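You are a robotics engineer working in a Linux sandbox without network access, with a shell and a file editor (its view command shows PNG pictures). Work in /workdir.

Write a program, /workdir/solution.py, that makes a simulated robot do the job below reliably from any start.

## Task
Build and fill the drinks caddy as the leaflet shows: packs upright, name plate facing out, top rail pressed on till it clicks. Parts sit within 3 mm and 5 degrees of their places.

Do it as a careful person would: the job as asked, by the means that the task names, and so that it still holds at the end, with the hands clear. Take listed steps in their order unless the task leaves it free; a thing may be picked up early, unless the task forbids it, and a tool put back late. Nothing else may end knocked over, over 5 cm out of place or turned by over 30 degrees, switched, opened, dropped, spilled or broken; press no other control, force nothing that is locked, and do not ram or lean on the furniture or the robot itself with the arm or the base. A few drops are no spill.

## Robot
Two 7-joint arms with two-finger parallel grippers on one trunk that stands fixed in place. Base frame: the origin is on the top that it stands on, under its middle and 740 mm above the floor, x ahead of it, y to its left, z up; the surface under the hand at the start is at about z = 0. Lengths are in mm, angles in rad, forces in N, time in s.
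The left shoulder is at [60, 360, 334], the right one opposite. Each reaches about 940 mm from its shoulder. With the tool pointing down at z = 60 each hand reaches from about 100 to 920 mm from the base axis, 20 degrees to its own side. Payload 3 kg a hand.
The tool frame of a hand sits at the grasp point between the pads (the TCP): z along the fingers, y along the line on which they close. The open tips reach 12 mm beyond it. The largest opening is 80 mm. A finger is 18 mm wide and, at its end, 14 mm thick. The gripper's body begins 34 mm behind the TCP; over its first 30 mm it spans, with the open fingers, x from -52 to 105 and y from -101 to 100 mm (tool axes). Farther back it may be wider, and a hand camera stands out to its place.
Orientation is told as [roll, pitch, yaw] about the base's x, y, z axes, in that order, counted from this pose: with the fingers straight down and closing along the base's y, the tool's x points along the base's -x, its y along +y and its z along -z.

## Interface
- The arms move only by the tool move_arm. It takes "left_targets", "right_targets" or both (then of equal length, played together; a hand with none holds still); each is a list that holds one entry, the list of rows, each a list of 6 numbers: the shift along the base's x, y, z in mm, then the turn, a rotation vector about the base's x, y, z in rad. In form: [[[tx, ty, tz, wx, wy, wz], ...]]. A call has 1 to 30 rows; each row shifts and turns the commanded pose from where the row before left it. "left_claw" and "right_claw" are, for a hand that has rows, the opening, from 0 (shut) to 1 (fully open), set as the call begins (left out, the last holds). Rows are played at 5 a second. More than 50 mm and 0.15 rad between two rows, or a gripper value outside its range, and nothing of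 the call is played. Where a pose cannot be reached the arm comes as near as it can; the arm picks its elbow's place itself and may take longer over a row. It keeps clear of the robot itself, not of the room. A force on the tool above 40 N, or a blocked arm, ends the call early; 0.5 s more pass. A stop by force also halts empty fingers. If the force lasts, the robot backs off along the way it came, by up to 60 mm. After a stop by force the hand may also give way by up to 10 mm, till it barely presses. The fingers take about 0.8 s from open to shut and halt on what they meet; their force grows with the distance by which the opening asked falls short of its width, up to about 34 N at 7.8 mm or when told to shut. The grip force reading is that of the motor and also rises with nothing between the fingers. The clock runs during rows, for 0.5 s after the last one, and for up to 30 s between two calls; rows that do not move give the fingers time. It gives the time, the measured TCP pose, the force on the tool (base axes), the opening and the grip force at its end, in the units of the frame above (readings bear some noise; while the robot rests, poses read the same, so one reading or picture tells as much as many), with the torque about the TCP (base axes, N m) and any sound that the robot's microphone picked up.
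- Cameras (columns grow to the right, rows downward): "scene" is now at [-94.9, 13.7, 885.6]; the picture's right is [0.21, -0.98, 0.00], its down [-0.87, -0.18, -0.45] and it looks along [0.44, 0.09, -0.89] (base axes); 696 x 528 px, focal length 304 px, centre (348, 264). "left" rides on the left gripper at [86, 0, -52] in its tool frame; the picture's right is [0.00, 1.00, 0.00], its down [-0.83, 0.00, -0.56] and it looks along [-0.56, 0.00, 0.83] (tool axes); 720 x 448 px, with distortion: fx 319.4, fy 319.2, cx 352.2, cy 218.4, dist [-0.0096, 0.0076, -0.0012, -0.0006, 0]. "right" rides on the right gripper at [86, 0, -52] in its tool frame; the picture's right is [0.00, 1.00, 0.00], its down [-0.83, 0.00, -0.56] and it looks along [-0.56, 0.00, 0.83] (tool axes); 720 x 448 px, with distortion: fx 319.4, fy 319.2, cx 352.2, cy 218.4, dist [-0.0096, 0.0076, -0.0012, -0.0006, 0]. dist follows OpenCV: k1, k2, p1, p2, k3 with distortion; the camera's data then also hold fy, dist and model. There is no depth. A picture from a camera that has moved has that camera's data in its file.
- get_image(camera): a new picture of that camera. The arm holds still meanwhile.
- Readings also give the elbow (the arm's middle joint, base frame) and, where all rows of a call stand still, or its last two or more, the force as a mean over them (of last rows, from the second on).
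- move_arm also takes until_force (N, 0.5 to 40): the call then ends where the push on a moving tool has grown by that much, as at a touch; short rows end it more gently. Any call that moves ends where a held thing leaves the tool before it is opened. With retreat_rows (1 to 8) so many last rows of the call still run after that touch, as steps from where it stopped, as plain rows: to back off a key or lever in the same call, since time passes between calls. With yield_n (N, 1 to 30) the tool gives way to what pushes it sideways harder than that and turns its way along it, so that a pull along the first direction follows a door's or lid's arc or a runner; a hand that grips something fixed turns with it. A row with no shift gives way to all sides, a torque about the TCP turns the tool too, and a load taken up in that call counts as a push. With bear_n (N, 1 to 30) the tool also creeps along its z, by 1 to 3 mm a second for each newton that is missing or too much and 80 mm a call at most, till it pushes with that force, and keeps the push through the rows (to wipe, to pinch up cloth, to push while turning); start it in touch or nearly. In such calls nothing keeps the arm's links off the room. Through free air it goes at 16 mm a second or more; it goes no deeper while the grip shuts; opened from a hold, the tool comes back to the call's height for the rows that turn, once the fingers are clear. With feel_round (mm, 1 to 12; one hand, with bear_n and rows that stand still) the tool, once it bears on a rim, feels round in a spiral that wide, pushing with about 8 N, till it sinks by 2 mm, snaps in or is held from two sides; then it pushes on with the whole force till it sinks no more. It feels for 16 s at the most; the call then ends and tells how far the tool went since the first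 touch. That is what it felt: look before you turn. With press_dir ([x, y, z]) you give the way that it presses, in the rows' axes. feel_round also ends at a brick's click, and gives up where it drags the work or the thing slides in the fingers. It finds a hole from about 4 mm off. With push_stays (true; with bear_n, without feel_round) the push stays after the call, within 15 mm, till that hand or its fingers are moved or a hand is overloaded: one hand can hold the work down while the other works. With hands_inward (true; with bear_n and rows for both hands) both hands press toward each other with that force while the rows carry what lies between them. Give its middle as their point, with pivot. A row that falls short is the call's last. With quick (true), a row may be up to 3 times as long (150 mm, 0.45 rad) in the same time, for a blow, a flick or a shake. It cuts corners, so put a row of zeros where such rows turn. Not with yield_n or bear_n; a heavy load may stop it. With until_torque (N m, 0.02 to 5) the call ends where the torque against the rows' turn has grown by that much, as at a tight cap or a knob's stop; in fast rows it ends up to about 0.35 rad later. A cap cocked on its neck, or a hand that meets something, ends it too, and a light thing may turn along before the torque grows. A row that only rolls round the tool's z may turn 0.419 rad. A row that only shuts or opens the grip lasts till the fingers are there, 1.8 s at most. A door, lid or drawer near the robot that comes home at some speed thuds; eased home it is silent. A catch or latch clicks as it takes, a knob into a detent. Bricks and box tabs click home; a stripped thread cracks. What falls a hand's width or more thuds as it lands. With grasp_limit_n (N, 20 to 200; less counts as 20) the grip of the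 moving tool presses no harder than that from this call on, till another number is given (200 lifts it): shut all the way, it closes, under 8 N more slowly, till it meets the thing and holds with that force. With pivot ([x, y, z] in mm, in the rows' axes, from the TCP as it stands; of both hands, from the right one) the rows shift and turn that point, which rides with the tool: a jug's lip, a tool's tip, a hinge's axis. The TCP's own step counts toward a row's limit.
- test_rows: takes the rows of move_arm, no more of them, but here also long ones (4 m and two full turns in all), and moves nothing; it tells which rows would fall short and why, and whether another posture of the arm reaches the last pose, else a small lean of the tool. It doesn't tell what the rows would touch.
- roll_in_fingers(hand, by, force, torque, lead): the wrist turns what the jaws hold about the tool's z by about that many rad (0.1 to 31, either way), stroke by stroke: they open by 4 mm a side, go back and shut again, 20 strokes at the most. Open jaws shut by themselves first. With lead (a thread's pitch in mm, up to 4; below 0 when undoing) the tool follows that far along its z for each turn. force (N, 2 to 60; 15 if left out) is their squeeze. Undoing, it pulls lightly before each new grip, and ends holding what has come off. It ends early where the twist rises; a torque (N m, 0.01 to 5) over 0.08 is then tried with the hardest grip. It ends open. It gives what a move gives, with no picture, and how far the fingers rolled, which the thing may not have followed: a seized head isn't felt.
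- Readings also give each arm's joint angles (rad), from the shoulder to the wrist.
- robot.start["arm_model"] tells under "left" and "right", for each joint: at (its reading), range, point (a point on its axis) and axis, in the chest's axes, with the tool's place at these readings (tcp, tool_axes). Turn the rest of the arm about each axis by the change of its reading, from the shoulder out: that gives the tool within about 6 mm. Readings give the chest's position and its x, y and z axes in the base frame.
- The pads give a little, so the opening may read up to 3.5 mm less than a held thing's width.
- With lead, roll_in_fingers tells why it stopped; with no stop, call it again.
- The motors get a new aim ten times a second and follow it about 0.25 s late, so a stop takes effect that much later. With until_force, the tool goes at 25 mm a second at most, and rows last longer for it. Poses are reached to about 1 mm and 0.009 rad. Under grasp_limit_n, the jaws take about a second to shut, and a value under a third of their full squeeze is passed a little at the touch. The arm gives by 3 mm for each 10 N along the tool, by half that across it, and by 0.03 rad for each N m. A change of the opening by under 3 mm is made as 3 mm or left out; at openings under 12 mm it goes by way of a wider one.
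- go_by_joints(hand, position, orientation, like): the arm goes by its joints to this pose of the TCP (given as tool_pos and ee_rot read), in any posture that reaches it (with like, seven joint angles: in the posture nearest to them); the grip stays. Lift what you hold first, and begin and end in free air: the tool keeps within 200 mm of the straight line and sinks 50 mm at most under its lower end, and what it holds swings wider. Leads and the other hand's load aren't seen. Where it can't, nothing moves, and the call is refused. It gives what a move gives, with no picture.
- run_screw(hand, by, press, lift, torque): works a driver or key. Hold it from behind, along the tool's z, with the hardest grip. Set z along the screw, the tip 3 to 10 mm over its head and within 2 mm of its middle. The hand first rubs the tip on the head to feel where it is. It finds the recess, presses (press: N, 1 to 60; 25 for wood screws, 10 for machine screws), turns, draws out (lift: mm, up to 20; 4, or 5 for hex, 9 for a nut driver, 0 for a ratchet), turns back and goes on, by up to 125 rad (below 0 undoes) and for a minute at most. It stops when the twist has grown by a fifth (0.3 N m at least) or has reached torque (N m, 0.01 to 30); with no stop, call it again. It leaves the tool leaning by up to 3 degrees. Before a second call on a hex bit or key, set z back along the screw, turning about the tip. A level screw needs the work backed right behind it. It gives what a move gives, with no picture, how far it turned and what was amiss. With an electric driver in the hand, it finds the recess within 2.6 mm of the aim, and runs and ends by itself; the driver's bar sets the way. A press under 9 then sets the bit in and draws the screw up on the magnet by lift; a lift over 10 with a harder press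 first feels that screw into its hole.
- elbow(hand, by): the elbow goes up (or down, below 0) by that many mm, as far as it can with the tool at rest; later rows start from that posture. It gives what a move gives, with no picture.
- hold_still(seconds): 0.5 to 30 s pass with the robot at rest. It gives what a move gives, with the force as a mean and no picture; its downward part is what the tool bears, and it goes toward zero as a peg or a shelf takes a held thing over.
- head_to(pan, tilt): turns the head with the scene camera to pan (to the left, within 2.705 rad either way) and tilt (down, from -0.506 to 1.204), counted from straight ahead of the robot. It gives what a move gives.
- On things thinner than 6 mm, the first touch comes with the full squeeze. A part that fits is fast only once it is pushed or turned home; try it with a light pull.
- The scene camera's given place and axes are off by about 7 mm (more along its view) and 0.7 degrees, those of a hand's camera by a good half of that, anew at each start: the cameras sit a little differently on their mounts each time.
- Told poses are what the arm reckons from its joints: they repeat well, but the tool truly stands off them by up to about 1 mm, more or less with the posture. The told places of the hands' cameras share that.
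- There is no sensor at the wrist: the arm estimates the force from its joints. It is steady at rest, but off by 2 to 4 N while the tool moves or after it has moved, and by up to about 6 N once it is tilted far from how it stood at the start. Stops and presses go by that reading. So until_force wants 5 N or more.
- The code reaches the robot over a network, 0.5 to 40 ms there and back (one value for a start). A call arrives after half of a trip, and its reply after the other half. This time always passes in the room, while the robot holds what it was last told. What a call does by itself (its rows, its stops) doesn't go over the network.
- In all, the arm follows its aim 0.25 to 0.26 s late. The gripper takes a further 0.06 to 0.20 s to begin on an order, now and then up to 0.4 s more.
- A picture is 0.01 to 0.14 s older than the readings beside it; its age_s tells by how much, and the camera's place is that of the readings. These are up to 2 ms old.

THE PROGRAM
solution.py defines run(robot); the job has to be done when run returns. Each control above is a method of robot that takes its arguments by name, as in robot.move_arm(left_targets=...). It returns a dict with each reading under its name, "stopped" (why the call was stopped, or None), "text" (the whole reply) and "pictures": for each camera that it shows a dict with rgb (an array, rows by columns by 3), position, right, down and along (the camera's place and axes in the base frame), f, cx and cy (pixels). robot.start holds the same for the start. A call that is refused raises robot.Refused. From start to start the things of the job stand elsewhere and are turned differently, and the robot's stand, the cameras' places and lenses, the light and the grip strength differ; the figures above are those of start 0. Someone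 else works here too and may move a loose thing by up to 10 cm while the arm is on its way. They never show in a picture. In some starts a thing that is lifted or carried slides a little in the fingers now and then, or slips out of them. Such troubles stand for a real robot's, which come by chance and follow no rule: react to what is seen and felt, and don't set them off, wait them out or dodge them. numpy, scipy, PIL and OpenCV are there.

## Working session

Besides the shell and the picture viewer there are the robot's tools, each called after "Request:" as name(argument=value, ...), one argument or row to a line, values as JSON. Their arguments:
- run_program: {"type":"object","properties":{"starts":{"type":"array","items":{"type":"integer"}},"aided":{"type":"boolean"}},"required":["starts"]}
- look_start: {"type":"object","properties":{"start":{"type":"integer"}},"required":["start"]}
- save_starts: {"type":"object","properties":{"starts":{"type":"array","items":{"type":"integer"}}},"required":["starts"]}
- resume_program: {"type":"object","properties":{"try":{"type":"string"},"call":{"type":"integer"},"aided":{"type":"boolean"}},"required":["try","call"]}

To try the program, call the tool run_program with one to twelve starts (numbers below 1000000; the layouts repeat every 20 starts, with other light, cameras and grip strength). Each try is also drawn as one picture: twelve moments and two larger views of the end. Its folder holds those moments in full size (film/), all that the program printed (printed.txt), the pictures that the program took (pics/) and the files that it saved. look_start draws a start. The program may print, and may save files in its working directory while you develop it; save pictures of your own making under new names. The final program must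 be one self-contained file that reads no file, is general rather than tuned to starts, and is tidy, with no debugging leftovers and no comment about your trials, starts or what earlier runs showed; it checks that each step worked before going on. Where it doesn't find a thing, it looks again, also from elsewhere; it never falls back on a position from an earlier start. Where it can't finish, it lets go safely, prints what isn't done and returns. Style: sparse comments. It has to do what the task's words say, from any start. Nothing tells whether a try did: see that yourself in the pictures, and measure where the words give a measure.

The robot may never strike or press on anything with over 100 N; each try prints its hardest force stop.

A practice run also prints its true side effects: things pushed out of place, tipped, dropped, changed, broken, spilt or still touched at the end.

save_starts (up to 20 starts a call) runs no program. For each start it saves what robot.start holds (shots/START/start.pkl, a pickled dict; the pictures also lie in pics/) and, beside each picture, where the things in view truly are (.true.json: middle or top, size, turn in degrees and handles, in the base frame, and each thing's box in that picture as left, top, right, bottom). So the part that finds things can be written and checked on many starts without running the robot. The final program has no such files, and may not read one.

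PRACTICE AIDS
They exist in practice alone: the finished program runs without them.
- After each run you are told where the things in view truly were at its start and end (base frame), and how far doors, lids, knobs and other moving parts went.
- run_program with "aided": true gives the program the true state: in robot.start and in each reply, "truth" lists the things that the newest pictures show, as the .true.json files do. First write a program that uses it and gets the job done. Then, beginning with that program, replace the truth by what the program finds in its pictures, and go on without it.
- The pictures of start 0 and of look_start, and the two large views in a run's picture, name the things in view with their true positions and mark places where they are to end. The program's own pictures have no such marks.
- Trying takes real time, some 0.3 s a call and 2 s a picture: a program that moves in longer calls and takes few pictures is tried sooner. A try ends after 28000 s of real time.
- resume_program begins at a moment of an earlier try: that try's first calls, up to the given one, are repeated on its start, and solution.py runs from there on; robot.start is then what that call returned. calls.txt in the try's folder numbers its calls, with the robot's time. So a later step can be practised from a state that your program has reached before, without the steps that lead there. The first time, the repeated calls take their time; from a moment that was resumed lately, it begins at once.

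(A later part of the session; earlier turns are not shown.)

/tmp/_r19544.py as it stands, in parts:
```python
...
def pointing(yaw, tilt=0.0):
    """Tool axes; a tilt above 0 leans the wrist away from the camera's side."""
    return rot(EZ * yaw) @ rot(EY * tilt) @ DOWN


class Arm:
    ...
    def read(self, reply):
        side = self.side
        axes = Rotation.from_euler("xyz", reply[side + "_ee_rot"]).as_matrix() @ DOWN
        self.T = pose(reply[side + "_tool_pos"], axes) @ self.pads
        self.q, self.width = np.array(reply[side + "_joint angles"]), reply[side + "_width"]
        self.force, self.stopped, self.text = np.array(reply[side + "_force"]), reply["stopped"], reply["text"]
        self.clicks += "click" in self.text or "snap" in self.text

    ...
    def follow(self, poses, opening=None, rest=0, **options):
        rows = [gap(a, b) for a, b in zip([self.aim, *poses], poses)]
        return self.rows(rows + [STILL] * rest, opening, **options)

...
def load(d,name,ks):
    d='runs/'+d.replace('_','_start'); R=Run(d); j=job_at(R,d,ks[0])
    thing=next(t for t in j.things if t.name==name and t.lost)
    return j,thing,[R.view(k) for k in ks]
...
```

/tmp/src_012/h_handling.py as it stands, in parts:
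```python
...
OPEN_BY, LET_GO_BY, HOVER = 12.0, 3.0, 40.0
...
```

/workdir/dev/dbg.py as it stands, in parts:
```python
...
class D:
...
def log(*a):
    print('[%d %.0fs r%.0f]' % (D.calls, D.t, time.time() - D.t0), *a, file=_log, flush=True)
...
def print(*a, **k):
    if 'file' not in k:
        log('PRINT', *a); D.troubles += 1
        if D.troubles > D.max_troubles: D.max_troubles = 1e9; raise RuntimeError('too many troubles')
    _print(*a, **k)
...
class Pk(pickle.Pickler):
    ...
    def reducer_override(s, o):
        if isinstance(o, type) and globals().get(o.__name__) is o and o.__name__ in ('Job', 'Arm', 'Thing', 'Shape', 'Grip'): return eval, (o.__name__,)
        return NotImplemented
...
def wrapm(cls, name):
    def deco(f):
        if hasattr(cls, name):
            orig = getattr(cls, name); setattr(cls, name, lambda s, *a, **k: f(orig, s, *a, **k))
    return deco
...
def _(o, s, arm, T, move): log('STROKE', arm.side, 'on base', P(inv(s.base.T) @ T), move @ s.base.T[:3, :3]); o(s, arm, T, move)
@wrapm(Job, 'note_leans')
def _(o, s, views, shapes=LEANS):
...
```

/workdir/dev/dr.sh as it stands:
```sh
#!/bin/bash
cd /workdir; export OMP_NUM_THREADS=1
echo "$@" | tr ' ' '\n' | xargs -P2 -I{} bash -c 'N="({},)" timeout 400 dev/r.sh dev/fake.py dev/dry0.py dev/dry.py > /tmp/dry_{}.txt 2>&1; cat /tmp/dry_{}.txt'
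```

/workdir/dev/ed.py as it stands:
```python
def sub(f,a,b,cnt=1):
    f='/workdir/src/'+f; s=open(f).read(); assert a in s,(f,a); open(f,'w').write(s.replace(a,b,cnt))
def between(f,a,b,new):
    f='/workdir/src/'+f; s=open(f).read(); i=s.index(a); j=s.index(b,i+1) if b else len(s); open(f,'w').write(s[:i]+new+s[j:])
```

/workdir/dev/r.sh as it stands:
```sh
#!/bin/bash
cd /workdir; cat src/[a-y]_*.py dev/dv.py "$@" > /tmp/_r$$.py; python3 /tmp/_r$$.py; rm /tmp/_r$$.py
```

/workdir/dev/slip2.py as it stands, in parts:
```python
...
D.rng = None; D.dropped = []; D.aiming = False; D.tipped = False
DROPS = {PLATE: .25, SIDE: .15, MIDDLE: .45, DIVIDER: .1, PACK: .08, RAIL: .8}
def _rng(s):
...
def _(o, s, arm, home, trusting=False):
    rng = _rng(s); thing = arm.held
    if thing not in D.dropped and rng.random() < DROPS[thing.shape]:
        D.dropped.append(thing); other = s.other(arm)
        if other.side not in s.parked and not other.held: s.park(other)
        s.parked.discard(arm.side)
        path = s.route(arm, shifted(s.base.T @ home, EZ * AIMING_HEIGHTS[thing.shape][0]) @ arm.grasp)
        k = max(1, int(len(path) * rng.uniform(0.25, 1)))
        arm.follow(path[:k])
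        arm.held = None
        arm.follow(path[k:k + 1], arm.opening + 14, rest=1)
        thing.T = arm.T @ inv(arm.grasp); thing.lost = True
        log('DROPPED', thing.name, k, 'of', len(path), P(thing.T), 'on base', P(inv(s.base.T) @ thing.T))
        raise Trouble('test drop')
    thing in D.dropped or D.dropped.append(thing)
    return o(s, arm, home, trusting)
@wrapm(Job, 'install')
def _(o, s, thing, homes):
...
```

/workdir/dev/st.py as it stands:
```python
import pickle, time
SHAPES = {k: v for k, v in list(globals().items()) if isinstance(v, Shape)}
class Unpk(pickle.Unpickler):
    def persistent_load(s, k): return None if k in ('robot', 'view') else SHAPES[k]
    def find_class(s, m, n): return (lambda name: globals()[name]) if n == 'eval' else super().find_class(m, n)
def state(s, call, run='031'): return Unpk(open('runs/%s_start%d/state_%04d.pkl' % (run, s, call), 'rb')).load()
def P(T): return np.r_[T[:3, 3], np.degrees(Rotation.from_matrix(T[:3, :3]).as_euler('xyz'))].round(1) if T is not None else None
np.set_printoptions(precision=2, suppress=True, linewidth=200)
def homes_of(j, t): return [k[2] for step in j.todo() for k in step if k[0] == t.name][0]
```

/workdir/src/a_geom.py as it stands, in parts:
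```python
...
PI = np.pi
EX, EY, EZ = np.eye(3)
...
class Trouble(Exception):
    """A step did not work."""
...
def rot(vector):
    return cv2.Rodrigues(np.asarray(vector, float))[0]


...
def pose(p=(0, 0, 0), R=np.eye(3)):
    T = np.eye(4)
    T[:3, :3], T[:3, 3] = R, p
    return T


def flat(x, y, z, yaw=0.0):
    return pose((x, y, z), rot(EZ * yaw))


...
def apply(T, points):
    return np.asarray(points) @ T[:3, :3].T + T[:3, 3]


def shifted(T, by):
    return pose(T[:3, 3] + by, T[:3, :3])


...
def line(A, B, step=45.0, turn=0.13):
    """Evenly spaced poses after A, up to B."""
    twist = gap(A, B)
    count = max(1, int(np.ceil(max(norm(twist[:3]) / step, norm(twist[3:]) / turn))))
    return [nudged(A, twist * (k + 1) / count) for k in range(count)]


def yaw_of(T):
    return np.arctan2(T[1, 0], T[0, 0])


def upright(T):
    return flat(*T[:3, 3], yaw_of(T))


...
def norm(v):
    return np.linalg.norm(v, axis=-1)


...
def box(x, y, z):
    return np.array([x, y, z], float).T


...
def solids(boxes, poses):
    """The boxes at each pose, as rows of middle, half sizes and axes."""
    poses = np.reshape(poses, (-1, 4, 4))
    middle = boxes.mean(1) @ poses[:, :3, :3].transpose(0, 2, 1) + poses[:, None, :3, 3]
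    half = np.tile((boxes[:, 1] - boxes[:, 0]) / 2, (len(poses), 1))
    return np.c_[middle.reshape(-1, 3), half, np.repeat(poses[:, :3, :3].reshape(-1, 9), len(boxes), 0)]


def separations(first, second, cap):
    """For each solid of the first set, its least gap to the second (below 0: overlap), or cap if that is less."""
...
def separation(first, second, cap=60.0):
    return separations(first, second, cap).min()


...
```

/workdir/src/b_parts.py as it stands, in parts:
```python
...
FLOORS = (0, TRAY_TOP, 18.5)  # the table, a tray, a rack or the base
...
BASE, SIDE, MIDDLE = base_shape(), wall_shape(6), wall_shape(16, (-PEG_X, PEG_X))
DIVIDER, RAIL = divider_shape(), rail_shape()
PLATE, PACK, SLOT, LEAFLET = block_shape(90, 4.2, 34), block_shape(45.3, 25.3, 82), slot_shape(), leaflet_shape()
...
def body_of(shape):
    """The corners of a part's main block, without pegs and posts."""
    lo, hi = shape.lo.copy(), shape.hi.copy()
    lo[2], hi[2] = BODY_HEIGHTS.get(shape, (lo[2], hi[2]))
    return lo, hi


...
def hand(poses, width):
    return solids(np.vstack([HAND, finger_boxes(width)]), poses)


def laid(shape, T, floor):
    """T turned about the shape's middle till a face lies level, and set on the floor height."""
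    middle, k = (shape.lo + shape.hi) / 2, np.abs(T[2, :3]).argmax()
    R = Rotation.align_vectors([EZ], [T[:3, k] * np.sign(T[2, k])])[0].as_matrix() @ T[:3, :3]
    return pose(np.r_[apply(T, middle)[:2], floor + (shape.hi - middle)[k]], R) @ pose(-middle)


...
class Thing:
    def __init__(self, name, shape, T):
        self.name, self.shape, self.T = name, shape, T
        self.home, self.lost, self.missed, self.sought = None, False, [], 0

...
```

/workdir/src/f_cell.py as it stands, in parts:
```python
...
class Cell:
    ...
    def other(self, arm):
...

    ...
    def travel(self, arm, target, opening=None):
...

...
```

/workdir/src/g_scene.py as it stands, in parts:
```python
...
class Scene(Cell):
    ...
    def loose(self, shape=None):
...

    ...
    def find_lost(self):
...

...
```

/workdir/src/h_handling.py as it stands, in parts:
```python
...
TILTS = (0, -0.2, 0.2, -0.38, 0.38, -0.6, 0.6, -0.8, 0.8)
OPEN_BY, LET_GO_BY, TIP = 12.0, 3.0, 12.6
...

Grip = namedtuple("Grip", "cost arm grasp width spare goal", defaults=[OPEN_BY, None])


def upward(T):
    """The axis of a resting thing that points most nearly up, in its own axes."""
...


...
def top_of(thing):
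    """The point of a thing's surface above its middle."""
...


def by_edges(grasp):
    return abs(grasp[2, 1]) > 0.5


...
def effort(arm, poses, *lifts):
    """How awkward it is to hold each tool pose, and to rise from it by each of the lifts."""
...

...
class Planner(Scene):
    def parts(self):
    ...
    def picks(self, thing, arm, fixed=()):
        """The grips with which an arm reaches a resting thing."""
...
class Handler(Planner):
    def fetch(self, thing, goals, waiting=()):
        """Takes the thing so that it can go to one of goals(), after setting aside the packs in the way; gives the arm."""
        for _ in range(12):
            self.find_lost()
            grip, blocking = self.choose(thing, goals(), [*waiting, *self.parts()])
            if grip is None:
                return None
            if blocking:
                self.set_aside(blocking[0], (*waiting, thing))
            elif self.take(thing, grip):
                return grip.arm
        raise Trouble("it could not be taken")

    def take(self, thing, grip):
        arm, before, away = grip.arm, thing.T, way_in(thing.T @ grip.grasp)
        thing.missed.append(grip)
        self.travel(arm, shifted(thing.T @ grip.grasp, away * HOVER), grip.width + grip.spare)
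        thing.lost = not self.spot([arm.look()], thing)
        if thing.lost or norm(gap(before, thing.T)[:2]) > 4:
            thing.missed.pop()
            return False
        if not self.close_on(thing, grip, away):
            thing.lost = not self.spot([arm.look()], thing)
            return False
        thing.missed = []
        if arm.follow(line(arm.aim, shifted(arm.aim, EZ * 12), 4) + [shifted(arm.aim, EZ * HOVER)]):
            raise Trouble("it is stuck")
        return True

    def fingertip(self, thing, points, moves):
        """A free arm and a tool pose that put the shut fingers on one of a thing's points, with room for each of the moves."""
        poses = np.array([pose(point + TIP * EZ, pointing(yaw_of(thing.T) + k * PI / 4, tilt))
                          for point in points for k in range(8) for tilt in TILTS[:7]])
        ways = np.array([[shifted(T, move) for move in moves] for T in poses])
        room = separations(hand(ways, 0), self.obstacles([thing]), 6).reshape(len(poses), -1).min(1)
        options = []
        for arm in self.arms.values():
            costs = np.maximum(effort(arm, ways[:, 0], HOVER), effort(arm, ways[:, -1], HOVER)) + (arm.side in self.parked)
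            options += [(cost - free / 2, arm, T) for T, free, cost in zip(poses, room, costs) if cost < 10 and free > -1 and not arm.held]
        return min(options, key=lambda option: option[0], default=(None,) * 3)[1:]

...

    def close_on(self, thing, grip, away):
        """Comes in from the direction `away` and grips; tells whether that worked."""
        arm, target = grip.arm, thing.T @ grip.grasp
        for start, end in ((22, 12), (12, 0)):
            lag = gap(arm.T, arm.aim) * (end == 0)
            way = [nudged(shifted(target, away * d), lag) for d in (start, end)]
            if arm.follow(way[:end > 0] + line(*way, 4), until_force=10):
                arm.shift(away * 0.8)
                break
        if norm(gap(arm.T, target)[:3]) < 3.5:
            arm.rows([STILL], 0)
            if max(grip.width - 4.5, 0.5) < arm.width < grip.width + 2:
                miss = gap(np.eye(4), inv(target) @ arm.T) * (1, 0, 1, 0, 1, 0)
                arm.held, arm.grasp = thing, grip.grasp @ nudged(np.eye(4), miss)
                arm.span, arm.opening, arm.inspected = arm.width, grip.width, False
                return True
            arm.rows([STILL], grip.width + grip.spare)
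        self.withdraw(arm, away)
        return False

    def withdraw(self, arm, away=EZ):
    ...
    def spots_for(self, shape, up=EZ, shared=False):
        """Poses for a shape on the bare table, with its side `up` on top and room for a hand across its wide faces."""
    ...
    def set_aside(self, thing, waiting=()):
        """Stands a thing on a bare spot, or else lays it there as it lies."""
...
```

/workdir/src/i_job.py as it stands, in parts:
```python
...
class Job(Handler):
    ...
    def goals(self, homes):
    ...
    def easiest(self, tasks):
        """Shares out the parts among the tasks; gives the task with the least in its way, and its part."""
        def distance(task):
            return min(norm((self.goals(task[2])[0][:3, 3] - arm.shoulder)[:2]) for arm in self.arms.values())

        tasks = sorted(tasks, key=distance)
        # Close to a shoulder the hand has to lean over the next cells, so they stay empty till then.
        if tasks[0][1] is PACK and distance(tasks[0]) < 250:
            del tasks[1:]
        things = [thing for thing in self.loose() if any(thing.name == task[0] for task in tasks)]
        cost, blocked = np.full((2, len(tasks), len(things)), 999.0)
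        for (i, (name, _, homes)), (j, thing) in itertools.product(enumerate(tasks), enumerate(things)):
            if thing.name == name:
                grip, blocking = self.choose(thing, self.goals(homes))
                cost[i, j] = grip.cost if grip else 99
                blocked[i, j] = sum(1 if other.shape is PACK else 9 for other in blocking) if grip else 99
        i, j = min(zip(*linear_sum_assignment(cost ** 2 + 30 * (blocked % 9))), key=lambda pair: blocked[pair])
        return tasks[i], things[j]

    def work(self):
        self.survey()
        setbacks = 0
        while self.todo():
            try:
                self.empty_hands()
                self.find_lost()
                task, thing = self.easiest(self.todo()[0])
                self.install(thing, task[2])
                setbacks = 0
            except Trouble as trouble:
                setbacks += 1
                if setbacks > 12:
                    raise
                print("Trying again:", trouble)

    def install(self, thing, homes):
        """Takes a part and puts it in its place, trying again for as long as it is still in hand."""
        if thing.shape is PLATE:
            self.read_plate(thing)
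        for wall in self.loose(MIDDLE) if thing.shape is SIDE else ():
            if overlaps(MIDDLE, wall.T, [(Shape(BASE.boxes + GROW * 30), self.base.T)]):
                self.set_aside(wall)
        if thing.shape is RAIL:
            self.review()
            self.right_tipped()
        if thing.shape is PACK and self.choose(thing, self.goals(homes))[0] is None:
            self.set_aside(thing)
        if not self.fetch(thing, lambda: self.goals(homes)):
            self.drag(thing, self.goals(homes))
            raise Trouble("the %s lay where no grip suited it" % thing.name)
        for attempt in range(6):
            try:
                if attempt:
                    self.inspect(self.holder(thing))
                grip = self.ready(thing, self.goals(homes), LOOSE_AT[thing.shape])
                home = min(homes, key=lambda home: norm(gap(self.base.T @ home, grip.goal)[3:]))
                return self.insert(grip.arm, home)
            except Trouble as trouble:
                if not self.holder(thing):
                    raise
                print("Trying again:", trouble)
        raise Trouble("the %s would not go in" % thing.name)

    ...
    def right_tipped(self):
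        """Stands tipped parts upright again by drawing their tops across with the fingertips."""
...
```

View /workdir/v/m.png

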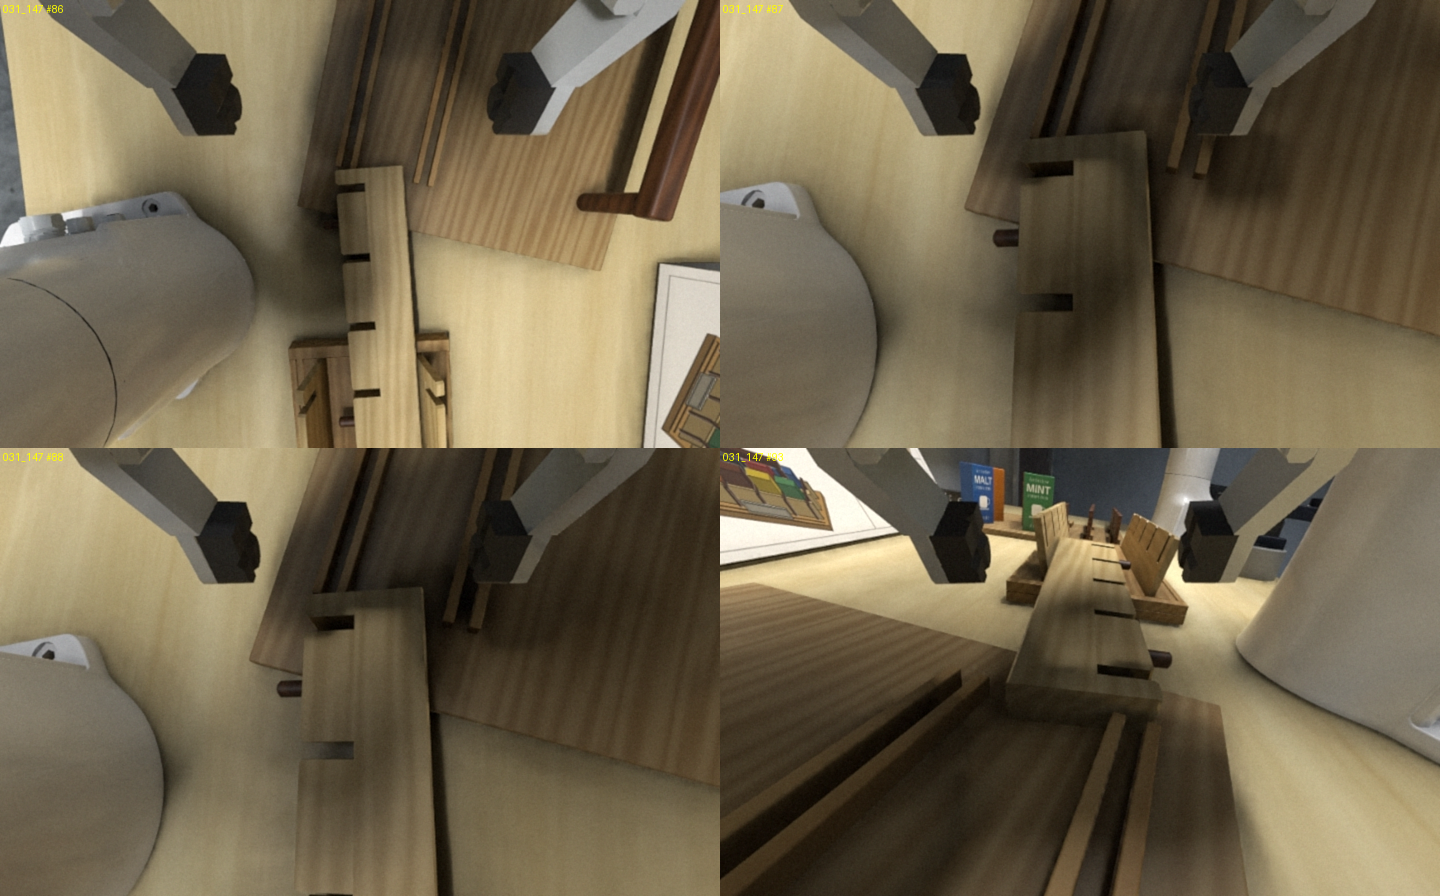

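```bash
cd /workdir && cat > /tmp/e.py <<'E'
from ed import *
sub('h_handling.py', '''def by_edges(grasp):''', '''def slides(thing):
    """Ways to slide a thing: its steps, the point where the fingertips take it along, and from where they come to that."""
    (lo, hi), shares = body_of(thing.shape), np.linspace(0, 1, 9)
    middle, long = apply(thing.T, (lo + hi) / 2), (hi - lo).argmax()
    axes = rot(EZ * np.arctan2(thing.T[1, long], thing.T[0, long]))
    half = np.abs(axes.T @ thing.T[:3, :3]) @ (hi - lo) / 2
    for move in list(itertools.product((0, -60, 60, -120, 120), (0, -18, 18, -36, 36, -54, 54, -80, 80), (0,)))[1:]:
        yield [pose(axes @ move * share) for share in shares], top_of(thing), EZ
    for side in (-1, 1) if (hi - lo).min() > 10 else ():
        for k, far in itertools.product((0, 1), (35, 70, 110, 150)):
            out = axes[:, k] * side
            yield [pose(-out * far * share) for share in shares], middle + out * (half[k] + 12), out
        for end, angle in itertools.product((-1, 1), (0.4, 0.8, 1.3)):
            pivot, point = (middle + axes @ at for at in ((-end * 0.7 * half[0], 0, 0), (end * (half[0] - 14), side * (half[1] + 12), 0)))
            yield [pose(pivot, rot(-EZ * end * side * angle * share)) @ pose(-pivot) for share in shares], point, axes[:, 1] * side


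def by_edges(grasp):''')
between('h_handling.py', '    def fingertip(', '    def close_on(', '''    def fingertip(self, thing, points, moves, apart=False):
        """A free arm and a tool pose that put the shut fingers on one of the points, with room for each of the moves."""
        poses = np.array([pose(point + TIP * EZ, pointing(yaw_of(thing.T) + k * PI / 4, tilt))
                          for point in points for k in range(8) for tilt in TILTS[:7]])
        ways = np.array([[shifted(T, move) for move in moves] for T in poses])
        room = separations(hand(ways, 0), self.obstacles([thing]), 6).reshape(len(poses), -1).min(1)
        if apart:
            own = separations(hand(ways[:, 0], 0), solids(thing.shape.boxes, thing.T), 9).reshape(len(poses), -1).min(1)
            room = np.minimum(room, own) - 3
        options = []
        for arm in self.arms.values() if room.max() > -1 else ():
            costs = np.maximum(effort(arm, ways[:, 0], HOVER), effort(arm, ways[:, -1], HOVER)) + (arm.side in self.parked)
            options += [(cost - free / 2, arm, T) for T, free, cost in zip(poses, room, costs) if cost < 10 and free > -1 and not arm.held]
        return min(options, key=lambda option: option[0], default=(None,) * 3)[1:]

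    def stroke(self, arm, T, move):
        """Sets the shut fingers down at a tool pose and takes along what they bear on."""
        self.travel(arm, shifted(T, EZ * HOVER), 0)
        if arm.follow(line(shifted(T, 24 * EZ), shifted(T, -8 * EZ), 3), until_force=7):
            bearing = shifted(arm.aim, -2 * EZ)
            arm.follow([bearing, *line(bearing, shifted(bearing, move), 2.5)], rest=1, until_force=25)
        self.withdraw(arm)

    def shove(self, arm, T, moves):
        """Brings the shut fingers down beside a thing and pushes it through the moves."""
        back = (moves[-2] - moves[-1]) / norm(moves[-2] - moves[-1])
        poses = [shifted(T, move) for move in (*moves, moves[-1] + 4 * back)]
        self.travel(arm, shifted(poses[0], EZ * HOVER), 0)
        if not arm.follow(line(shifted(poses[0], 24 * EZ), poses[0], 3), until_force=7):
            arm.follow([U for a, b in zip(poses, poses[1:]) for U in line(a, b, 4)], rest=1, until_force=12)
        self.withdraw(arm)

    def settled(self, thing, T, obstacles):
        """Where a thing would lie level if it were left at T, or None if it would lie aslant."""
        for floor in FLOORS:
            rest = laid(thing.shape, T, floor)
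            if separation(solids(thing.shape.boxes, shifted(rest, 1.5 * EZ)), obstacles, 1) > 0:
                below = flat(*apply(rest, (thing.shape.lo + thing.shape.hi) / 2)[:2], floor)
                return rest if separation(solids(np.array([box((-3, 3), (-3, 3), (-2, 0))]), below), obstacles, 1) < 0 else None

    def drag(self, thing, goals):
        """Slides a thing that no grip suits to where one will; failing that, makes room round it or slides it anywhere."""
        start, obstacles, options, possible = thing.T, self.obstacles([thing]), [], []
        for steps, point, out in slides(thing):
            moves, end, pushed = apply_each(steps, point) - point, self.settled(thing, steps[-1] @ start, obstacles), not out[2]
            room = [separation(solids(thing.shape.boxes, shifted(step @ start, 2.5 * EZ)), obstacles, 1) for step in steps]
            # The middle wall is too heavy to follow a fingertip on its top well.
            cost = norm(moves[-1]) + 50 * (end is None) + 100 * (thing.shape is MIDDLE and not pushed) + self.random.uniform(0, 25)
            if min(room) > room[0] - 2 or norm(moves[-1]) < 20:
                moves = np.vstack([10 * out, moves]) if pushed else moves - 2 * EZ
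                options.append((cost, point, moves, pushed, steps[-1] @ start if end is None else end, min(room) > room[0] - 2))
        for _, point, moves, pushed, end, free in sorted(options, key=lambda option: option[0]):
            arm, T = self.fingertip(thing, [point], moves, pushed)
            if arm:
                possible.append((arm, T, moves, pushed, end))
                thing.T = end
                suits, thing.T = free and self.choose(thing, goals, self.parts())[0], start
                if suits:
                    break
        else:
            near = [pack for pack in self.loose(PACK) if not pack.lost and 0 < norm(pack.middle - thing.middle) < 150]
            if near and thing.shape is not PACK:
                return self.set_aside(min(near, key=lambda pack: norm(pack.middle - thing.middle)), [thing])
            self.random.shuffle(possible)
        for arm, T, moves, pushed, end in possible[-1:]:
            if pushed:
                self.shove(arm, T, moves)
            else:
                self.stroke(arm, T, moves[-1] - moves[0])
            thing.T = end
        thing.lost = True

''')
sub('h_handling.py', "moves, end, pushed = apply_each(steps, point) - point, self.settled(thing, steps[-1] @ start, obstacles), not out[2]",
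    "moves, pushed = np.array([apply(step, point) - point for step in steps]), not out[2]\n            end = self.settled(thing, steps[-1] @ start, obstacles)")
sub('i_job.py', "blocked[i, j] = sum(1 if other.shape is PACK else 9 for other in blocking) if grip else 99",
    "stands = thing.T[2, 2] > 0.95\n                blocked[i, j] = sum(1 if other.shape is PACK else 9 for other in blocking) if grip else 99 + 9 * stands")
sub('i_job.py', """                self.find_lost()
                task, thing""", """                self.find_lost()
                self.right_tipped()
                task, thing""")
sub('i_job.py', "if setbacks > 12:", "if setbacks > 20:")
E
cat dev/ed.py; PYTHONPATH=dev python3 /tmp/e.py; cat > /tmp/t.py <<'E'
def show(j):
    j.stroke = lambda arm, T, move: print('   STROKE', arm.side, P(T), move)
    j.shove = lambda arm, T, moves: print('   SHOVE', arm.side, P(T), moves[0], moves[-1])
    j.set_aside = lambda t, w=(): print('   ASIDE', t.name)
    ch = j.choose
    def choose(*a):
        r = ch(*a); j.last = r[0]; return r
    j.choose = choose
import os
for s, call, name in eval(os.environ['C']):
    j = state(s, call); t = [t for t in j.loose() if t.name == name and t.T[2, 2] < 0.9][0]; goals = j.goals(homes_of(j, t)); t0 = time.time()
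    for x in j.things:
        if x.tipped: x.home, x.T = upright(x.home), upright(x.T)
    print(s, call, name, P(t.T), 'grip now', j.choose(t, goals, j.parts())[0] is not None); show(j)
    j.drag(t, goals); print('   ->', P(t.T), 'suits', j.last is not None, round(time.time() - t0))
E
export OMP_NUM_THREADS=1; C='[(140,333,"berry"),(140,496,"berry"),(140,825,"berry")]' dev/r.sh dev/st.py /tmp/t.py > /tmp/o1 2>&1 & C='[(147,150,"middle wall"),(148,218,"middle wall"),(148,236,"middle wall"),(148,303,"middle wall"),(144,376,"divider")]' dev/r.sh dev/st.py /tmp/t.py > /tmp/o2 2>&1; wait; cat /tmp/o1 /tmp/o2
```

```text
def sub(f,a,b,cnt=1):
    f='/workdir/src/'+f; s=open(f).read(); assert a in s,(f,a); open(f,'w').write(s.replace(a,b,cnt))
def between(f,a,b,new):
    f='/workdir/src/'+f; s=open(f).read(); i=s.index(a); j=s.index(b,i+1) if b else len(s); open(f,'w').write(s[:i]+new+s[j:])
140 333 berry [398.7 210.1  12.3 -89.   -1.2 -16.4] grip now False
   SHOVE left [451.4 265.7  25.6 180.  -11.5 163.6] [ 9.6  -2.82 -0.  ] [-21.02  15.72   0.  ]
   -> [403.5 209.6  12.7 -90.    0.    6.5] suits False 16
140 496 berry [418.6 145.2  13.1  90.    0.2 165.3] grip now False
   STROKE right [429.  184.8  38.4 180.  -11.5 -14.7] [-15.24 -58.03   0.  ]
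   -> [403.4  87.1  12.6  90.    0.  165.3] suits False 16
140 825 berry [400.5 124.7  12.8  90.    1.  166.3] grip now False
   SHOVE right [422.8 216.   25.4 180.    0.   31.3] [2.37 9.71 0.  ] [ -8.31 -34.     0.  ]
   -> [392.1  90.7  12.7  90.   -0.  166.3] suits False 15
147 150 middle wall [271.5 205.2  26.7 -90.8  -0.1  91.8] grip now False
   SHOVE left [249.   65.4  38.9 180.  -11.5 136.8] [ 0.32 -9.99 -0.  ] [ -4.8  149.92   0.  ]
   -> [266.7 355.1  26.7 -90.8  -0.1  91.8] suits True 20
Traceback (most recent call last):
  File "/tmp/_r21483.py", line 2448, in <module>
    j = state(s, call); t = [t for t in j.loose() if t.name == name and t.T[2, 2] < 0.9][0]; goals = j.goals(homes_of(j, t)); t0 = time.time()
                            ~~~~~~~~~~~~~~~~~~~~~~~~~~~~~~~~~~~~~~~~~~~~~~~~~~~~~~~~~~~~^^^
IndexError: list index out of range
```

```bash
cd /workdir && sed -i 's/t.T\[2, 2\] < 0.9\]/t.T[2, 2] < 0.99]/' /tmp/t.py && cp /tmp/t.py dev/tdrag.py && export OMP_NUM_THREADS=1; cat > /tmp/t2.py <<'E'
j = state(140, 333); t = [t for t in j.loose() if t.name == 'berry'][0]; goals = j.goals(homes_of(j, t)); T0 = t.T; m = t.middle
print(P(j.leaflet.T), P(j.base.T))
for y in (250, 170):
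  for x in (410, 430, 450):
    row = []
    for turn in np.radians((-90, -70, -50, -30, 30, 50, 70, 90)):
        t.T = flat(x, y, 0, turn) @ shifted(T0, -m * (1, 1, 0))
        n = sum(len(j.picks(t, a, j.parts())) for a in j.arms.values())
        g = j.choose(t, goals, j.parts())[0] if n else None
        row.append('%2d%s' % (n, '*' if g else ' '))
    print(x, y, row)
t.T = T0; obstacles = j.obstacles([t])
for steps, point, out in slides(t):
    if out[2]: continue
    moves = np.array([apply(step, point) - point for step in steps]); room = [separation(solids(t.shape.boxes, shifted(step @ T0, 2.5 * EZ)), obstacles, 1) for step in steps]
    arm, T = j.fingertip(t, [point], np.vstack([10 * out, moves]), True)
    print(point.round(), out.round(1), moves[-1].round(), 'turn', round(np.degrees(yaw_of(steps[-1]))), 'room', round(min(room), 1), arm and arm.side)
E
dev/r.sh dev/st.py /tmp/t2.py > /tmp/o1 2>&1 & C='[(148,218,"middle wall"),(148,236,"middle wall"),(148,303,"middle wall"),(144,376,"divider")]' dev/r.sh dev/st.py dev/tdrag.py > /tmp/o2 2>&1; wait; cat /tmp/o1 /tmp/o2
```

```text
[496.  231.4   5.2 -30.    0.1 -91.1] [293.6 172.4   0.    0.    0.  -90.3]
410 250 ['75 ', '70 ', '73 ', '61 ', ' 0 ', ' 0 ', '23 ', '67*']
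430 250 ['89 ', '85 ', '73 ', '52*', ' 0 ', ' 0 ', '51 ', '78 ']
450 250 ['54 ', '64 ', '55 ', '19*', ' 0 ', ' 0 ', '53 ', '65 ']
410 170 ['51 ', '55 ', '62 ', '32 ', ' 0 ', ' 0 ', '37*', '43*']
430 170 ['66 ', '72 ', '82 ', '12 ', ' 0 ', ' 0 ', '43 ', '53 ']
450 170 ['54*', '61 ', '62*', '26*', ' 0 ', ' 0 ', '36 ', '57 ']
[395. 198.  13.] [-0.3 -1.  -0. ] [10. 34.  0.] turn 0 room 1.0 right
[395. 198.  13.] [-0.3 -1.  -0. ] [20. 67.  0.] turn 0 room -7.4 right
[395. 198.  13.] [-0.3 -1.  -0. ] [ 31. 106.   0.] turn 0 room -12.5 None
[395. 198.  13.] [-0.3 -1.  -0. ] [ 42. 144.   0.] turn 0 room -15.9 None
[444. 240.  13.] [ 1.  -0.3 -0. ] [-34.  10.   0.] turn 0 room -16.3 left
[444. 240.  13.] [ 1.  -0.3 -0. ] [-67.  20.   0.] turn 0 room -18.3 None
[444. 240.  13.] [ 1.  -0.3 -0. ] [-106.   31.    0.] turn 0 room -18.6 None
[444. 240.  13.] [ 1.  -0.3 -0. ] [-144.   42.    0.] turn 0 room -18.7 None
[436. 213.  13.] [ 1.  -0.3 -0. ] [-26.  -2.   0.] turn -23 room -7.5 None
[436. 213.  13.] [ 1.  -0.3 -0. ] [-51.   7.   0.] turn -46 room -16.3 None
[436. 213.  13.] [ 1.  -0.3 -0. ] [-74.  30.   0.] turn -74 room -16.3 None
[451. 266.  13.] [ 1.  -0.3 -0. ] [-21.  16.   0.] turn 23 room 1.0 left
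[451. 266.  13.] [ 1.  -0.3 -0. ] [-46.  22.   0.] turn 46 room -15.5 None
[451. 266.  13.] [ 1.  -0.3 -0. ] [-78.  15.   0.] turn 74 room -15.6 None
[425. 300.  13.] [0.3 1.  0. ] [-10. -34.   0.] turn 0 room 1.0 right
[425. 300.  13.] [0.3 1.  0. ] [-20. -67.   0.] turn 0 room -6.3 None
[425. 300.  13.] [0.3 1.  0. ] [ -31. -106.    0.] turn 0 room -16.3 None
[425. 300.  13.] [0.3 1.  0. ] [ -42. -144.    0.] turn 0 room -16.3 None
[377. 259.  13.] [-1.   0.3  0. ] [ 34. -10.   0.] turn 0 room 1.0 None
[377. 259.  13.] [-1.   0.3  0. ] [ 67. -20.   0.] turn 0 room -13.1 None
[377. 259.  13.] [-1.   0.3  0. ] [106. -31.   0.] turn 0 room -25.3 None
[377. 259.  13.] [-1.   0.3  0. ] [144. -42.   0.] turn 0 room -25.4 None
[369. 233.  13.] [-1.   0.3  0. ] [ 21. -16.   0.] turn 23 room 1.0 None
[369. 233.  13.] [-1.   0.3  0. ] [ 46. -22.   0.] turn 46 room 1.0 None
[369. 233.  13.] [-1.   0.3  0. ] [ 78. -15.   0.] turn 74 room 1.0 None
[384. 285.  13.] [-1.   0.3  0. ] [26.  2.  0.] turn -23 room 1.0 None
[384. 285.  13.] [-1.   0.3  0. ] [51. -7.  0.] turn -46 room 1.0 None
[384. 285.  13.] [-1.   0.3  0. ] [ 74. -30.   0.] turn -74 room 1.0 None
148 218 middle wall [ 359.1  336.5   63.7   -8.2   11.4 -128. ] grip now True
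   SHOVE left [271.6 218.1 102.5 180.   21.8 -38. ] [-6.15 -7.88  0.  ] [21.53 27.59  0.  ]
   -> [ 380.7  364.1   63.7   -8.2   11.4 -128. ] suits True 2
148 236 middle wall [ 346.1  337.4   38.8   94.5   -7.7 -125.5] grip now True
   SHOVE left [356.2 329.9  49.2 180.  -21.8 144.5] [ 8.15 -5.8   0.  ] [-28.51  20.3    0.  ]
   -> [ 317.6  357.7   38.8   94.5   -7.7 -125.5] suits True 10
148 303 middle wall [ 363.8  361.7   17.5   89.2   -0.1 -131.2] grip now True
   STROKE left [ 343.5  379.4   38.4 -180.   -21.8 -176.2] [-13.55  11.85   0.  ]
   -> [ 350.3  373.5   18.    90.    -0.  -131.2] suits True 6
144 376 divider [ 263.6  -18.3   53.1 -160.3   -0.4   99. ] grip now False
   STROKE left [ 255.9  -19.4   53.   180.   -11.5 -171. ] [-17.78  -2.81   0.  ]
   -> [238.1 -22.2  56.  180.    0.   99.1] suits True 2
```

```bash
cd /workdir && cat > /tmp/e.py <<'E'
from ed import *
between('h_handling.py', '    def drag(', '    def close_on(', '''    def ways_to_slide(self, thing, turning=False):
        """The slides for which a hand has room, the cheapest first."""
        start, obstacles, options = thing.T, self.obstacles([thing]), []
        for steps, point, out in slides(thing):
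            moves, pushed = np.array([apply(step, point) - point for step in steps]), not out[2]
            if turning and not yaw_of(steps[-1]):
                continue
            end = self.settled(thing, steps[-1] @ start, obstacles)
            room = [separation(solids(thing.shape.boxes, shifted(step @ start, 2.5 * EZ)), obstacles, 1) for step in steps]
            # The middle wall is too heavy to follow a fingertip on its top well.
            cost = norm(moves[-1]) + 50 * (end is None) + 100 * (thing.shape is MIDDLE and not pushed) + self.random.uniform(0, 25)
            if min(room) > room[0] - 2 or norm(moves[-1]) < 20:
                options.append((cost, point, Slide(None, None, np.vstack([7 * out, moves]) if pushed else moves - 2 * EZ, pushed,
                                                   steps[-1] @ start if end is None else end, min(room) > room[0] - 2)))
        for _, point, slide in sorted(options, key=lambda option: option[0]):
            arm, T = self.fingertip(thing, [point], slide.moves, slide.pushed)
            if arm:
                yield slide._replace(arm=arm, T=T)

    def helps(self, thing, slide, goals, further=False):
        """Whether a grip will suit a thing after a slide, or after a turn that follows it."""
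        start, thing.T = thing.T, slide.end
        if further:
            suits = slide.free and any(self.helps(thing, turn, goals) for turn in self.ways_to_slide(thing, True))
        else:
            suits = slide.free and self.choose(thing, goals, self.parts())[0]
        thing.T = start
        return suits

    def drag(self, thing, goals):
        """Slides a thing that no grip suits to where one will; failing that, makes room round it or slides it anywhere."""
        ways = list(self.ways_to_slide(thing))
        near = [pack for pack in self.loose(PACK) if not pack.lost and 0 < norm(pack.middle - thing.middle) < 150]
        slide = next((way for further in (False, True) for way in ways if self.helps(thing, way, goals, further)), None)
        if slide is None and near and thing.shape is not PACK:
            return self.set_aside(min(near, key=lambda pack: norm(pack.middle - thing.middle)), [thing])
        if ways:
            slide = slide or ways[self.random.integers(len(ways))]
            if slide.pushed:
                self.shove(slide.arm, slide.T, slide.moves)
            else:
                self.stroke(slide.arm, slide.T, slide.moves[-1] - slide.moves[0])
            thing.T = slide.end
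        thing.lost = True

''')
sub('h_handling.py', '''Grip = namedtuple("Grip", "cost arm grasp width spare goal", defaults=[OPEN_BY, None])
''', '''Grip = namedtuple("Grip", "cost arm grasp width spare goal", defaults=[OPEN_BY, None])
Slide = namedtuple("Slide", "arm T moves pushed end free")
''')
sub('i_job.py', '''        if thing.shape is PACK and self.choose(thing, self.goals(homes))[0] is None:
            self.set_aside(thing)
        if not self.fetch(thing, lambda: self.goals(homes)):
            self.drag(thing, self.goals(homes))
''', '''        if not self.fetch(thing, lambda: self.goals(homes)):
            if thing.shape is PACK:
                self.set_aside(thing)
            else:
                self.drag(thing, self.goals(homes))
''')
E
PYTHONPATH=dev python3 /tmp/e.py; cat > dev/tdrag.py <<'E'
import os
for s, call, name in eval(os.environ['C']):
    j = state(s, call); t = [t for t in j.loose() if t.name == name and t.T[2, 2] < 0.99][0]
    j.stroke = lambda arm, T, move: print('   STROKE', arm.side, P(T), move)
    j.shove = lambda arm, T, moves: print('   SHOVE', arm.side, P(T), moves[0], moves[-1])
    j.set_aside = lambda t, w=(): print('   ASIDE', t.name)
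    for x in j.things:
        if x.tipped: x.home, x.T = upright(x.home), upright(x.T)
    print(s, call, name, P(t.T))
    for k in range(4):
        t0 = time.time(); goals = j.spots_for(PACK, upward(t.T)) if t.shape is PACK else j.goals(homes_of(j, t))
        if j.choose(t, goals, j.parts())[0]: print('   grip'); break
        j.drag(t, goals); t.lost = False; print('   ->', P(t.T), t.middle, round(time.time() - t0))
E
export OMP_NUM_THREADS=1; C='[(140,333,"berry"),(140,496,"berry"),(140,825,"berry")]' dev/r.sh dev/st.py dev/tdrag.py > /tmp/o1 2>&1 & C='[(140,375,"berry"),(140,613,"berry"),(147,150,"middle wall"),(144,376,"divider")]' dev/r.sh dev/st.py dev/tdrag.py > /tmp/o2 2>&1; wait; cat /tmp/o1 /tmp/o2
```

```text
140 333 berry [398.7 210.1  12.3 -89.   -1.2 -16.4]
   STROKE left [410.3 249.4  38.2 180.  -11.5 163.6] [17.27 -5.07  0.  ]
   -> [416.  205.   12.7 -90.    0.  -16.4] [427.53 244.32  12.65] 27
   SHOVE left [ 453.2  208.7   25.2 -180.   -11.5  163.6] [ 6.72 -1.97 -0.  ] [-26.    -1.84   0.  ]
   -> [391.5 217.9  12.7 -90.    0.  -39.3] [417.45 249.64  12.65] 20
   grip
140 496 berry [418.6 145.2  13.1  90.    0.2 165.3]
   STROKE right [ 429.   184.8   38.4 -180.   -11.5 -149.7] [-2.17 62.6   0.  ]
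   -> [416.4 207.8  12.6  90.    0.  165.3] [426.84 247.43  12.65] 40
   SHOVE right [453.5 212.5  25.2 180.  -11.5 165.3] [ 6.77 -1.78 -0.  ] [-25.94  -2.6    0.  ]
   -> [391.6 220.   12.6  90.    0.  142.4] [416.6  252.46  12.65] 18
   grip
140 825 berry [400.5 124.7  12.8  90.    1.  166.3]
   STROKE right [410.2 164.5  38.1 180.    0.   31.3] [ -6.49 125.12   0.  ]
   -> [394.  249.8  12.7  90.   -0.  166.3] [403.69 289.64  12.65] 23
   grip
140 375 berry [408.2  88.8  13.2  89.8   0.9 165.8]
   STROKE right [418.3 128.6  38.6 180.  -11.5 -14.2] [ -5.54 125.16   0.  ]
   -> [402.7 214.   12.7  90.   -0.  165.8] [412.73 253.74  12.65] 46
   STROKE right [412.7 253.7  37.9 180.    0.  -14.2] [-14.69 -58.18   0.  ]
   -> [388.  155.8  12.7  90.   -0.  165.8] [398.05 195.57  12.65] 39
   STROKE right [398.  195.6  37.9 180.    0.  -14.2] [ 20.22 -66.99   0.  ]
   -> [408.2  88.8  12.7  90.   -0.  165.8] [418.27 128.58  12.65] 41
   STROKE right [418.3 128.6  37.9 180.  -21.8 -14.2] [ 29.37 116.35   0.  ]
   -> [437.6 205.2  12.7  90.   -0.  165.8] [447.64 244.93  12.65] 40
140 613 berry [418.3 139.2  12.9 -89.8  -0.7 -14.6]
   STROKE right [ 428.7  178.9   38.3 -180.   -11.5 -149.6] [-2.29 62.6   0.  ]
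   -> [416.  201.8  12.6 -90.    0.  -14.6] [426.39 241.5   12.65] 31
   SHOVE right [ 453.1  206.6   25.2 -180.   -11.5  165.4] [ 6.77 -1.77 -0.  ] [-25.93  -2.64   0.  ]
   -> [391.2 214.   12.6 -90.    0.  -37.5] [416.15 246.51  12.65] 14
   grip
147 150 middle wall [271.5 205.2  26.7 -90.8  -0.1  91.8]
   STROKE left [ 244.5  204.3   46.9  180.   -21.8 -178.2] [  1.92 -59.97   0.  ]
   -> [273.4 145.2  26.7 -90.8  -0.1  91.8] [239.45 144.14  26.21] 21
   grip
144 376 divider [ 263.6  -18.3   53.1 -160.3   -0.4   99. ]
   STROKE left [ 255.9  -19.4   53.   180.   -11.5 -171. ] [-17.78  -2.81   0.  ]
   -> [238.1 -22.2  56.  180.    0.   99.1] [238.1  -22.22  33.  ] 5
   grip
```

```bash
cd /workdir && cat > /tmp/e.py <<'E'
from ed import *
sub('h_handling.py', '''            cost = norm(moves[-1]) + 50 * (end is None) + 100 * (thing.shape is MIDDLE and not pushed) + self.random.uniform(0, 25)
''', '''            cost = norm(moves[-1]) + 50 * (end is None) + 200 * (thing.shape is MIDDLE and not pushed) + self.random.uniform(0, 25)
            cost += sum(80 for tried in thing.slid if tried.pushed == pushed and norm(tried.moves[-1] - moves[-1]) < 20)
''')
sub('h_handling.py', '''            thing.T = slide.end
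        thing.lost = True
''', '''            thing.T, thing.slid = slide.end, [*thing.slid, slide]
        thing.lost = True
''')
sub('h_handling.py', "        thing.missed = []\n", "        thing.missed, thing.slid = [], []\n")
sub('b_parts.py', "self.home, self.lost, self.missed, self.sought = None, False, [], 0", "self.home, self.lost, self.sought = None, False, 0\n        self.missed, self.slid = [], []  # the grips and slides tried since it was last held")
E
PYTHONPATH=dev python3 /tmp/e.py
python3 - <<'E'
s=open('/workdir/dev/dbg.py').read()
s=s.replace("@wrapm(Job, 'note_leans')","@wrapm(Job, 'shove')\ndef _(o, s, arm, T, moves): log('SHOVE', arm.side, P(T), moves[0], moves[-1]); o(s, arm, T, moves)\n@wrapm(Job, 'note_leans')")
s=s.replace("('Job', 'Arm', 'Thing', 'Shape', 'Grip')","('Job', 'Arm', 'Thing', 'Shape', 'Grip', 'Slide')")
open('/workdir/dev/dbg.py','w').write(s)
s=open('/workdir/dev/slip2.py').read()
s=s[:s.index("@wrapm(Job, 'install')")].replace("DROPS = {PLATE: .25, SIDE: .15, MIDDLE: .45, DIVIDER: .1, PACK: .08, RAIL: .8}","DROPS = {PLATE: 0, SIDE: 0, MIDDLE: 1}").replace("uniform(0.25, 1)","uniform(0.78, 1.04)")
s+='''
_steps = steps
def steps(): return _steps()[1:3]
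D.limit = 1500
'''
open('/workdir/dev/slip3.py','w').write(s)
s=open('/workdir/dev/st.py').read()
s=s.replace("def state(s, call, run='031'): return Unpk(open('runs/%s_start%d/state_%04d.pkl' % (run, s, call), 'rb')).load()","def state(s, call, run='031'):\n    j = Unpk(open('runs/%s_start%d/state_%04d.pkl' % (run, s, call), 'rb')).load()\n    for t in j.things: t.slid = getattr(t, 'slid', [])\n    return j")
open('/workdir/dev/st.py','w').write(s)
E
export OMP_NUM_THREADS=1; (dev/dr.sh 12 | tail -3 | cut -c1-600) & C='[(147,150,"middle wall")]' dev/r.sh dev/st.py dev/tdrag.py; wait; dev/md.sh None - dev/slip3.py
```

```text
147 150 middle wall [271.5 205.2  26.7 -90.8  -0.1  91.8]
   STROKE left [ 244.5  204.3   46.9  180.   -21.8 -178.2] [  1.92 -59.97   0.  ]
   -> [273.4 145.2  26.7 -90.8  -0.1  91.8] [239.45 144.14  26.21] 21
   grip
Trying again: the orange lay where no grip suited it
FAIL
12 rows 1857 104s coc/L(0.0;c0)>asidenam/L(0.6;c7)>0.6;0 lon/L(0.4,x-84;c4)>0.4;0 lon/L(0.4;c1)>0.4;0 mid/L(0.2,x-28;c4)>0.2;1 div/L(0.4;c4)>0.4;0 div/L(0.2;c4)>0.2;0 div/L(0.2;c2)>0.2;0 div(0.4;c3)>0.4;0 cha(0.2;c0)>asidediv/L(0.4;c3)>0.4;0 mal/L(0.4;c2)>0.4;0 cha/L(0.4;c1)>0.4;0 cof/L(0.2;c1)>0.2;0 ber/L(0.2;c1)>0.2;0 min/L(0.6;c2)>0.6;0 lem(0.2;c9)<H0,0>>0.8;0 coc/L(0.4;c2)>0.4;0 ora/L(0.6;c10)>aside
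```

```bash
cd /workdir && cat > /tmp/e.py <<'E'
from ed import *
sub('h_handling.py', "np.vstack([7 * out, moves])", "np.vstack([9 * out, moves])")
sub('i_job.py', '''                self.drag(thing, self.goals(homes))
            raise Trouble("the %s lay where no grip suited it" % thing.name)
''', '''                self.drag(thing, self.goals(homes))
            if not self.fetch(thing, lambda: self.goals(homes)):
                raise Trouble("the %s lay where no grip suited it" % thing.name)
''')
E
PYTHONPATH=dev python3 /tmp/e.py; export OMP_NUM_THREADS=1; C='[(140,333,"berry")]' dev/r.sh dev/st.py dev/tdrag.py > /tmp/o1 & C='[(147,150,"middle wall")]' dev/r.sh dev/st.py dev/tdrag.py; wait; cat /tmp/o1; dev/md.sh None - dev/slip3.py
```

```text
147 150 middle wall [271.5 205.2  26.7 -90.8  -0.1  91.8]
   SHOVE left [249.   65.4  38.9 180.  -21.8   1.8] [ 0.29 -9.   -0.  ] [ -4.8  149.92   0.  ]
   -> [266.7 355.1  26.7 -90.8  -0.1  91.8] [232.72 354.03  26.21] 17
   grip
140 333 berry [398.7 210.1  12.3 -89.   -1.2 -16.4]
   SHOVE right [395.3 198.3  25.6 180.    0.  -16.4] [-2.53 -8.64 -0.  ] [ 9.86 33.58  0.  ]
   -> [408.6 243.6  12.7 -90.    0.  -16.4] [420.12 282.97  12.65] 9
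   grip
```

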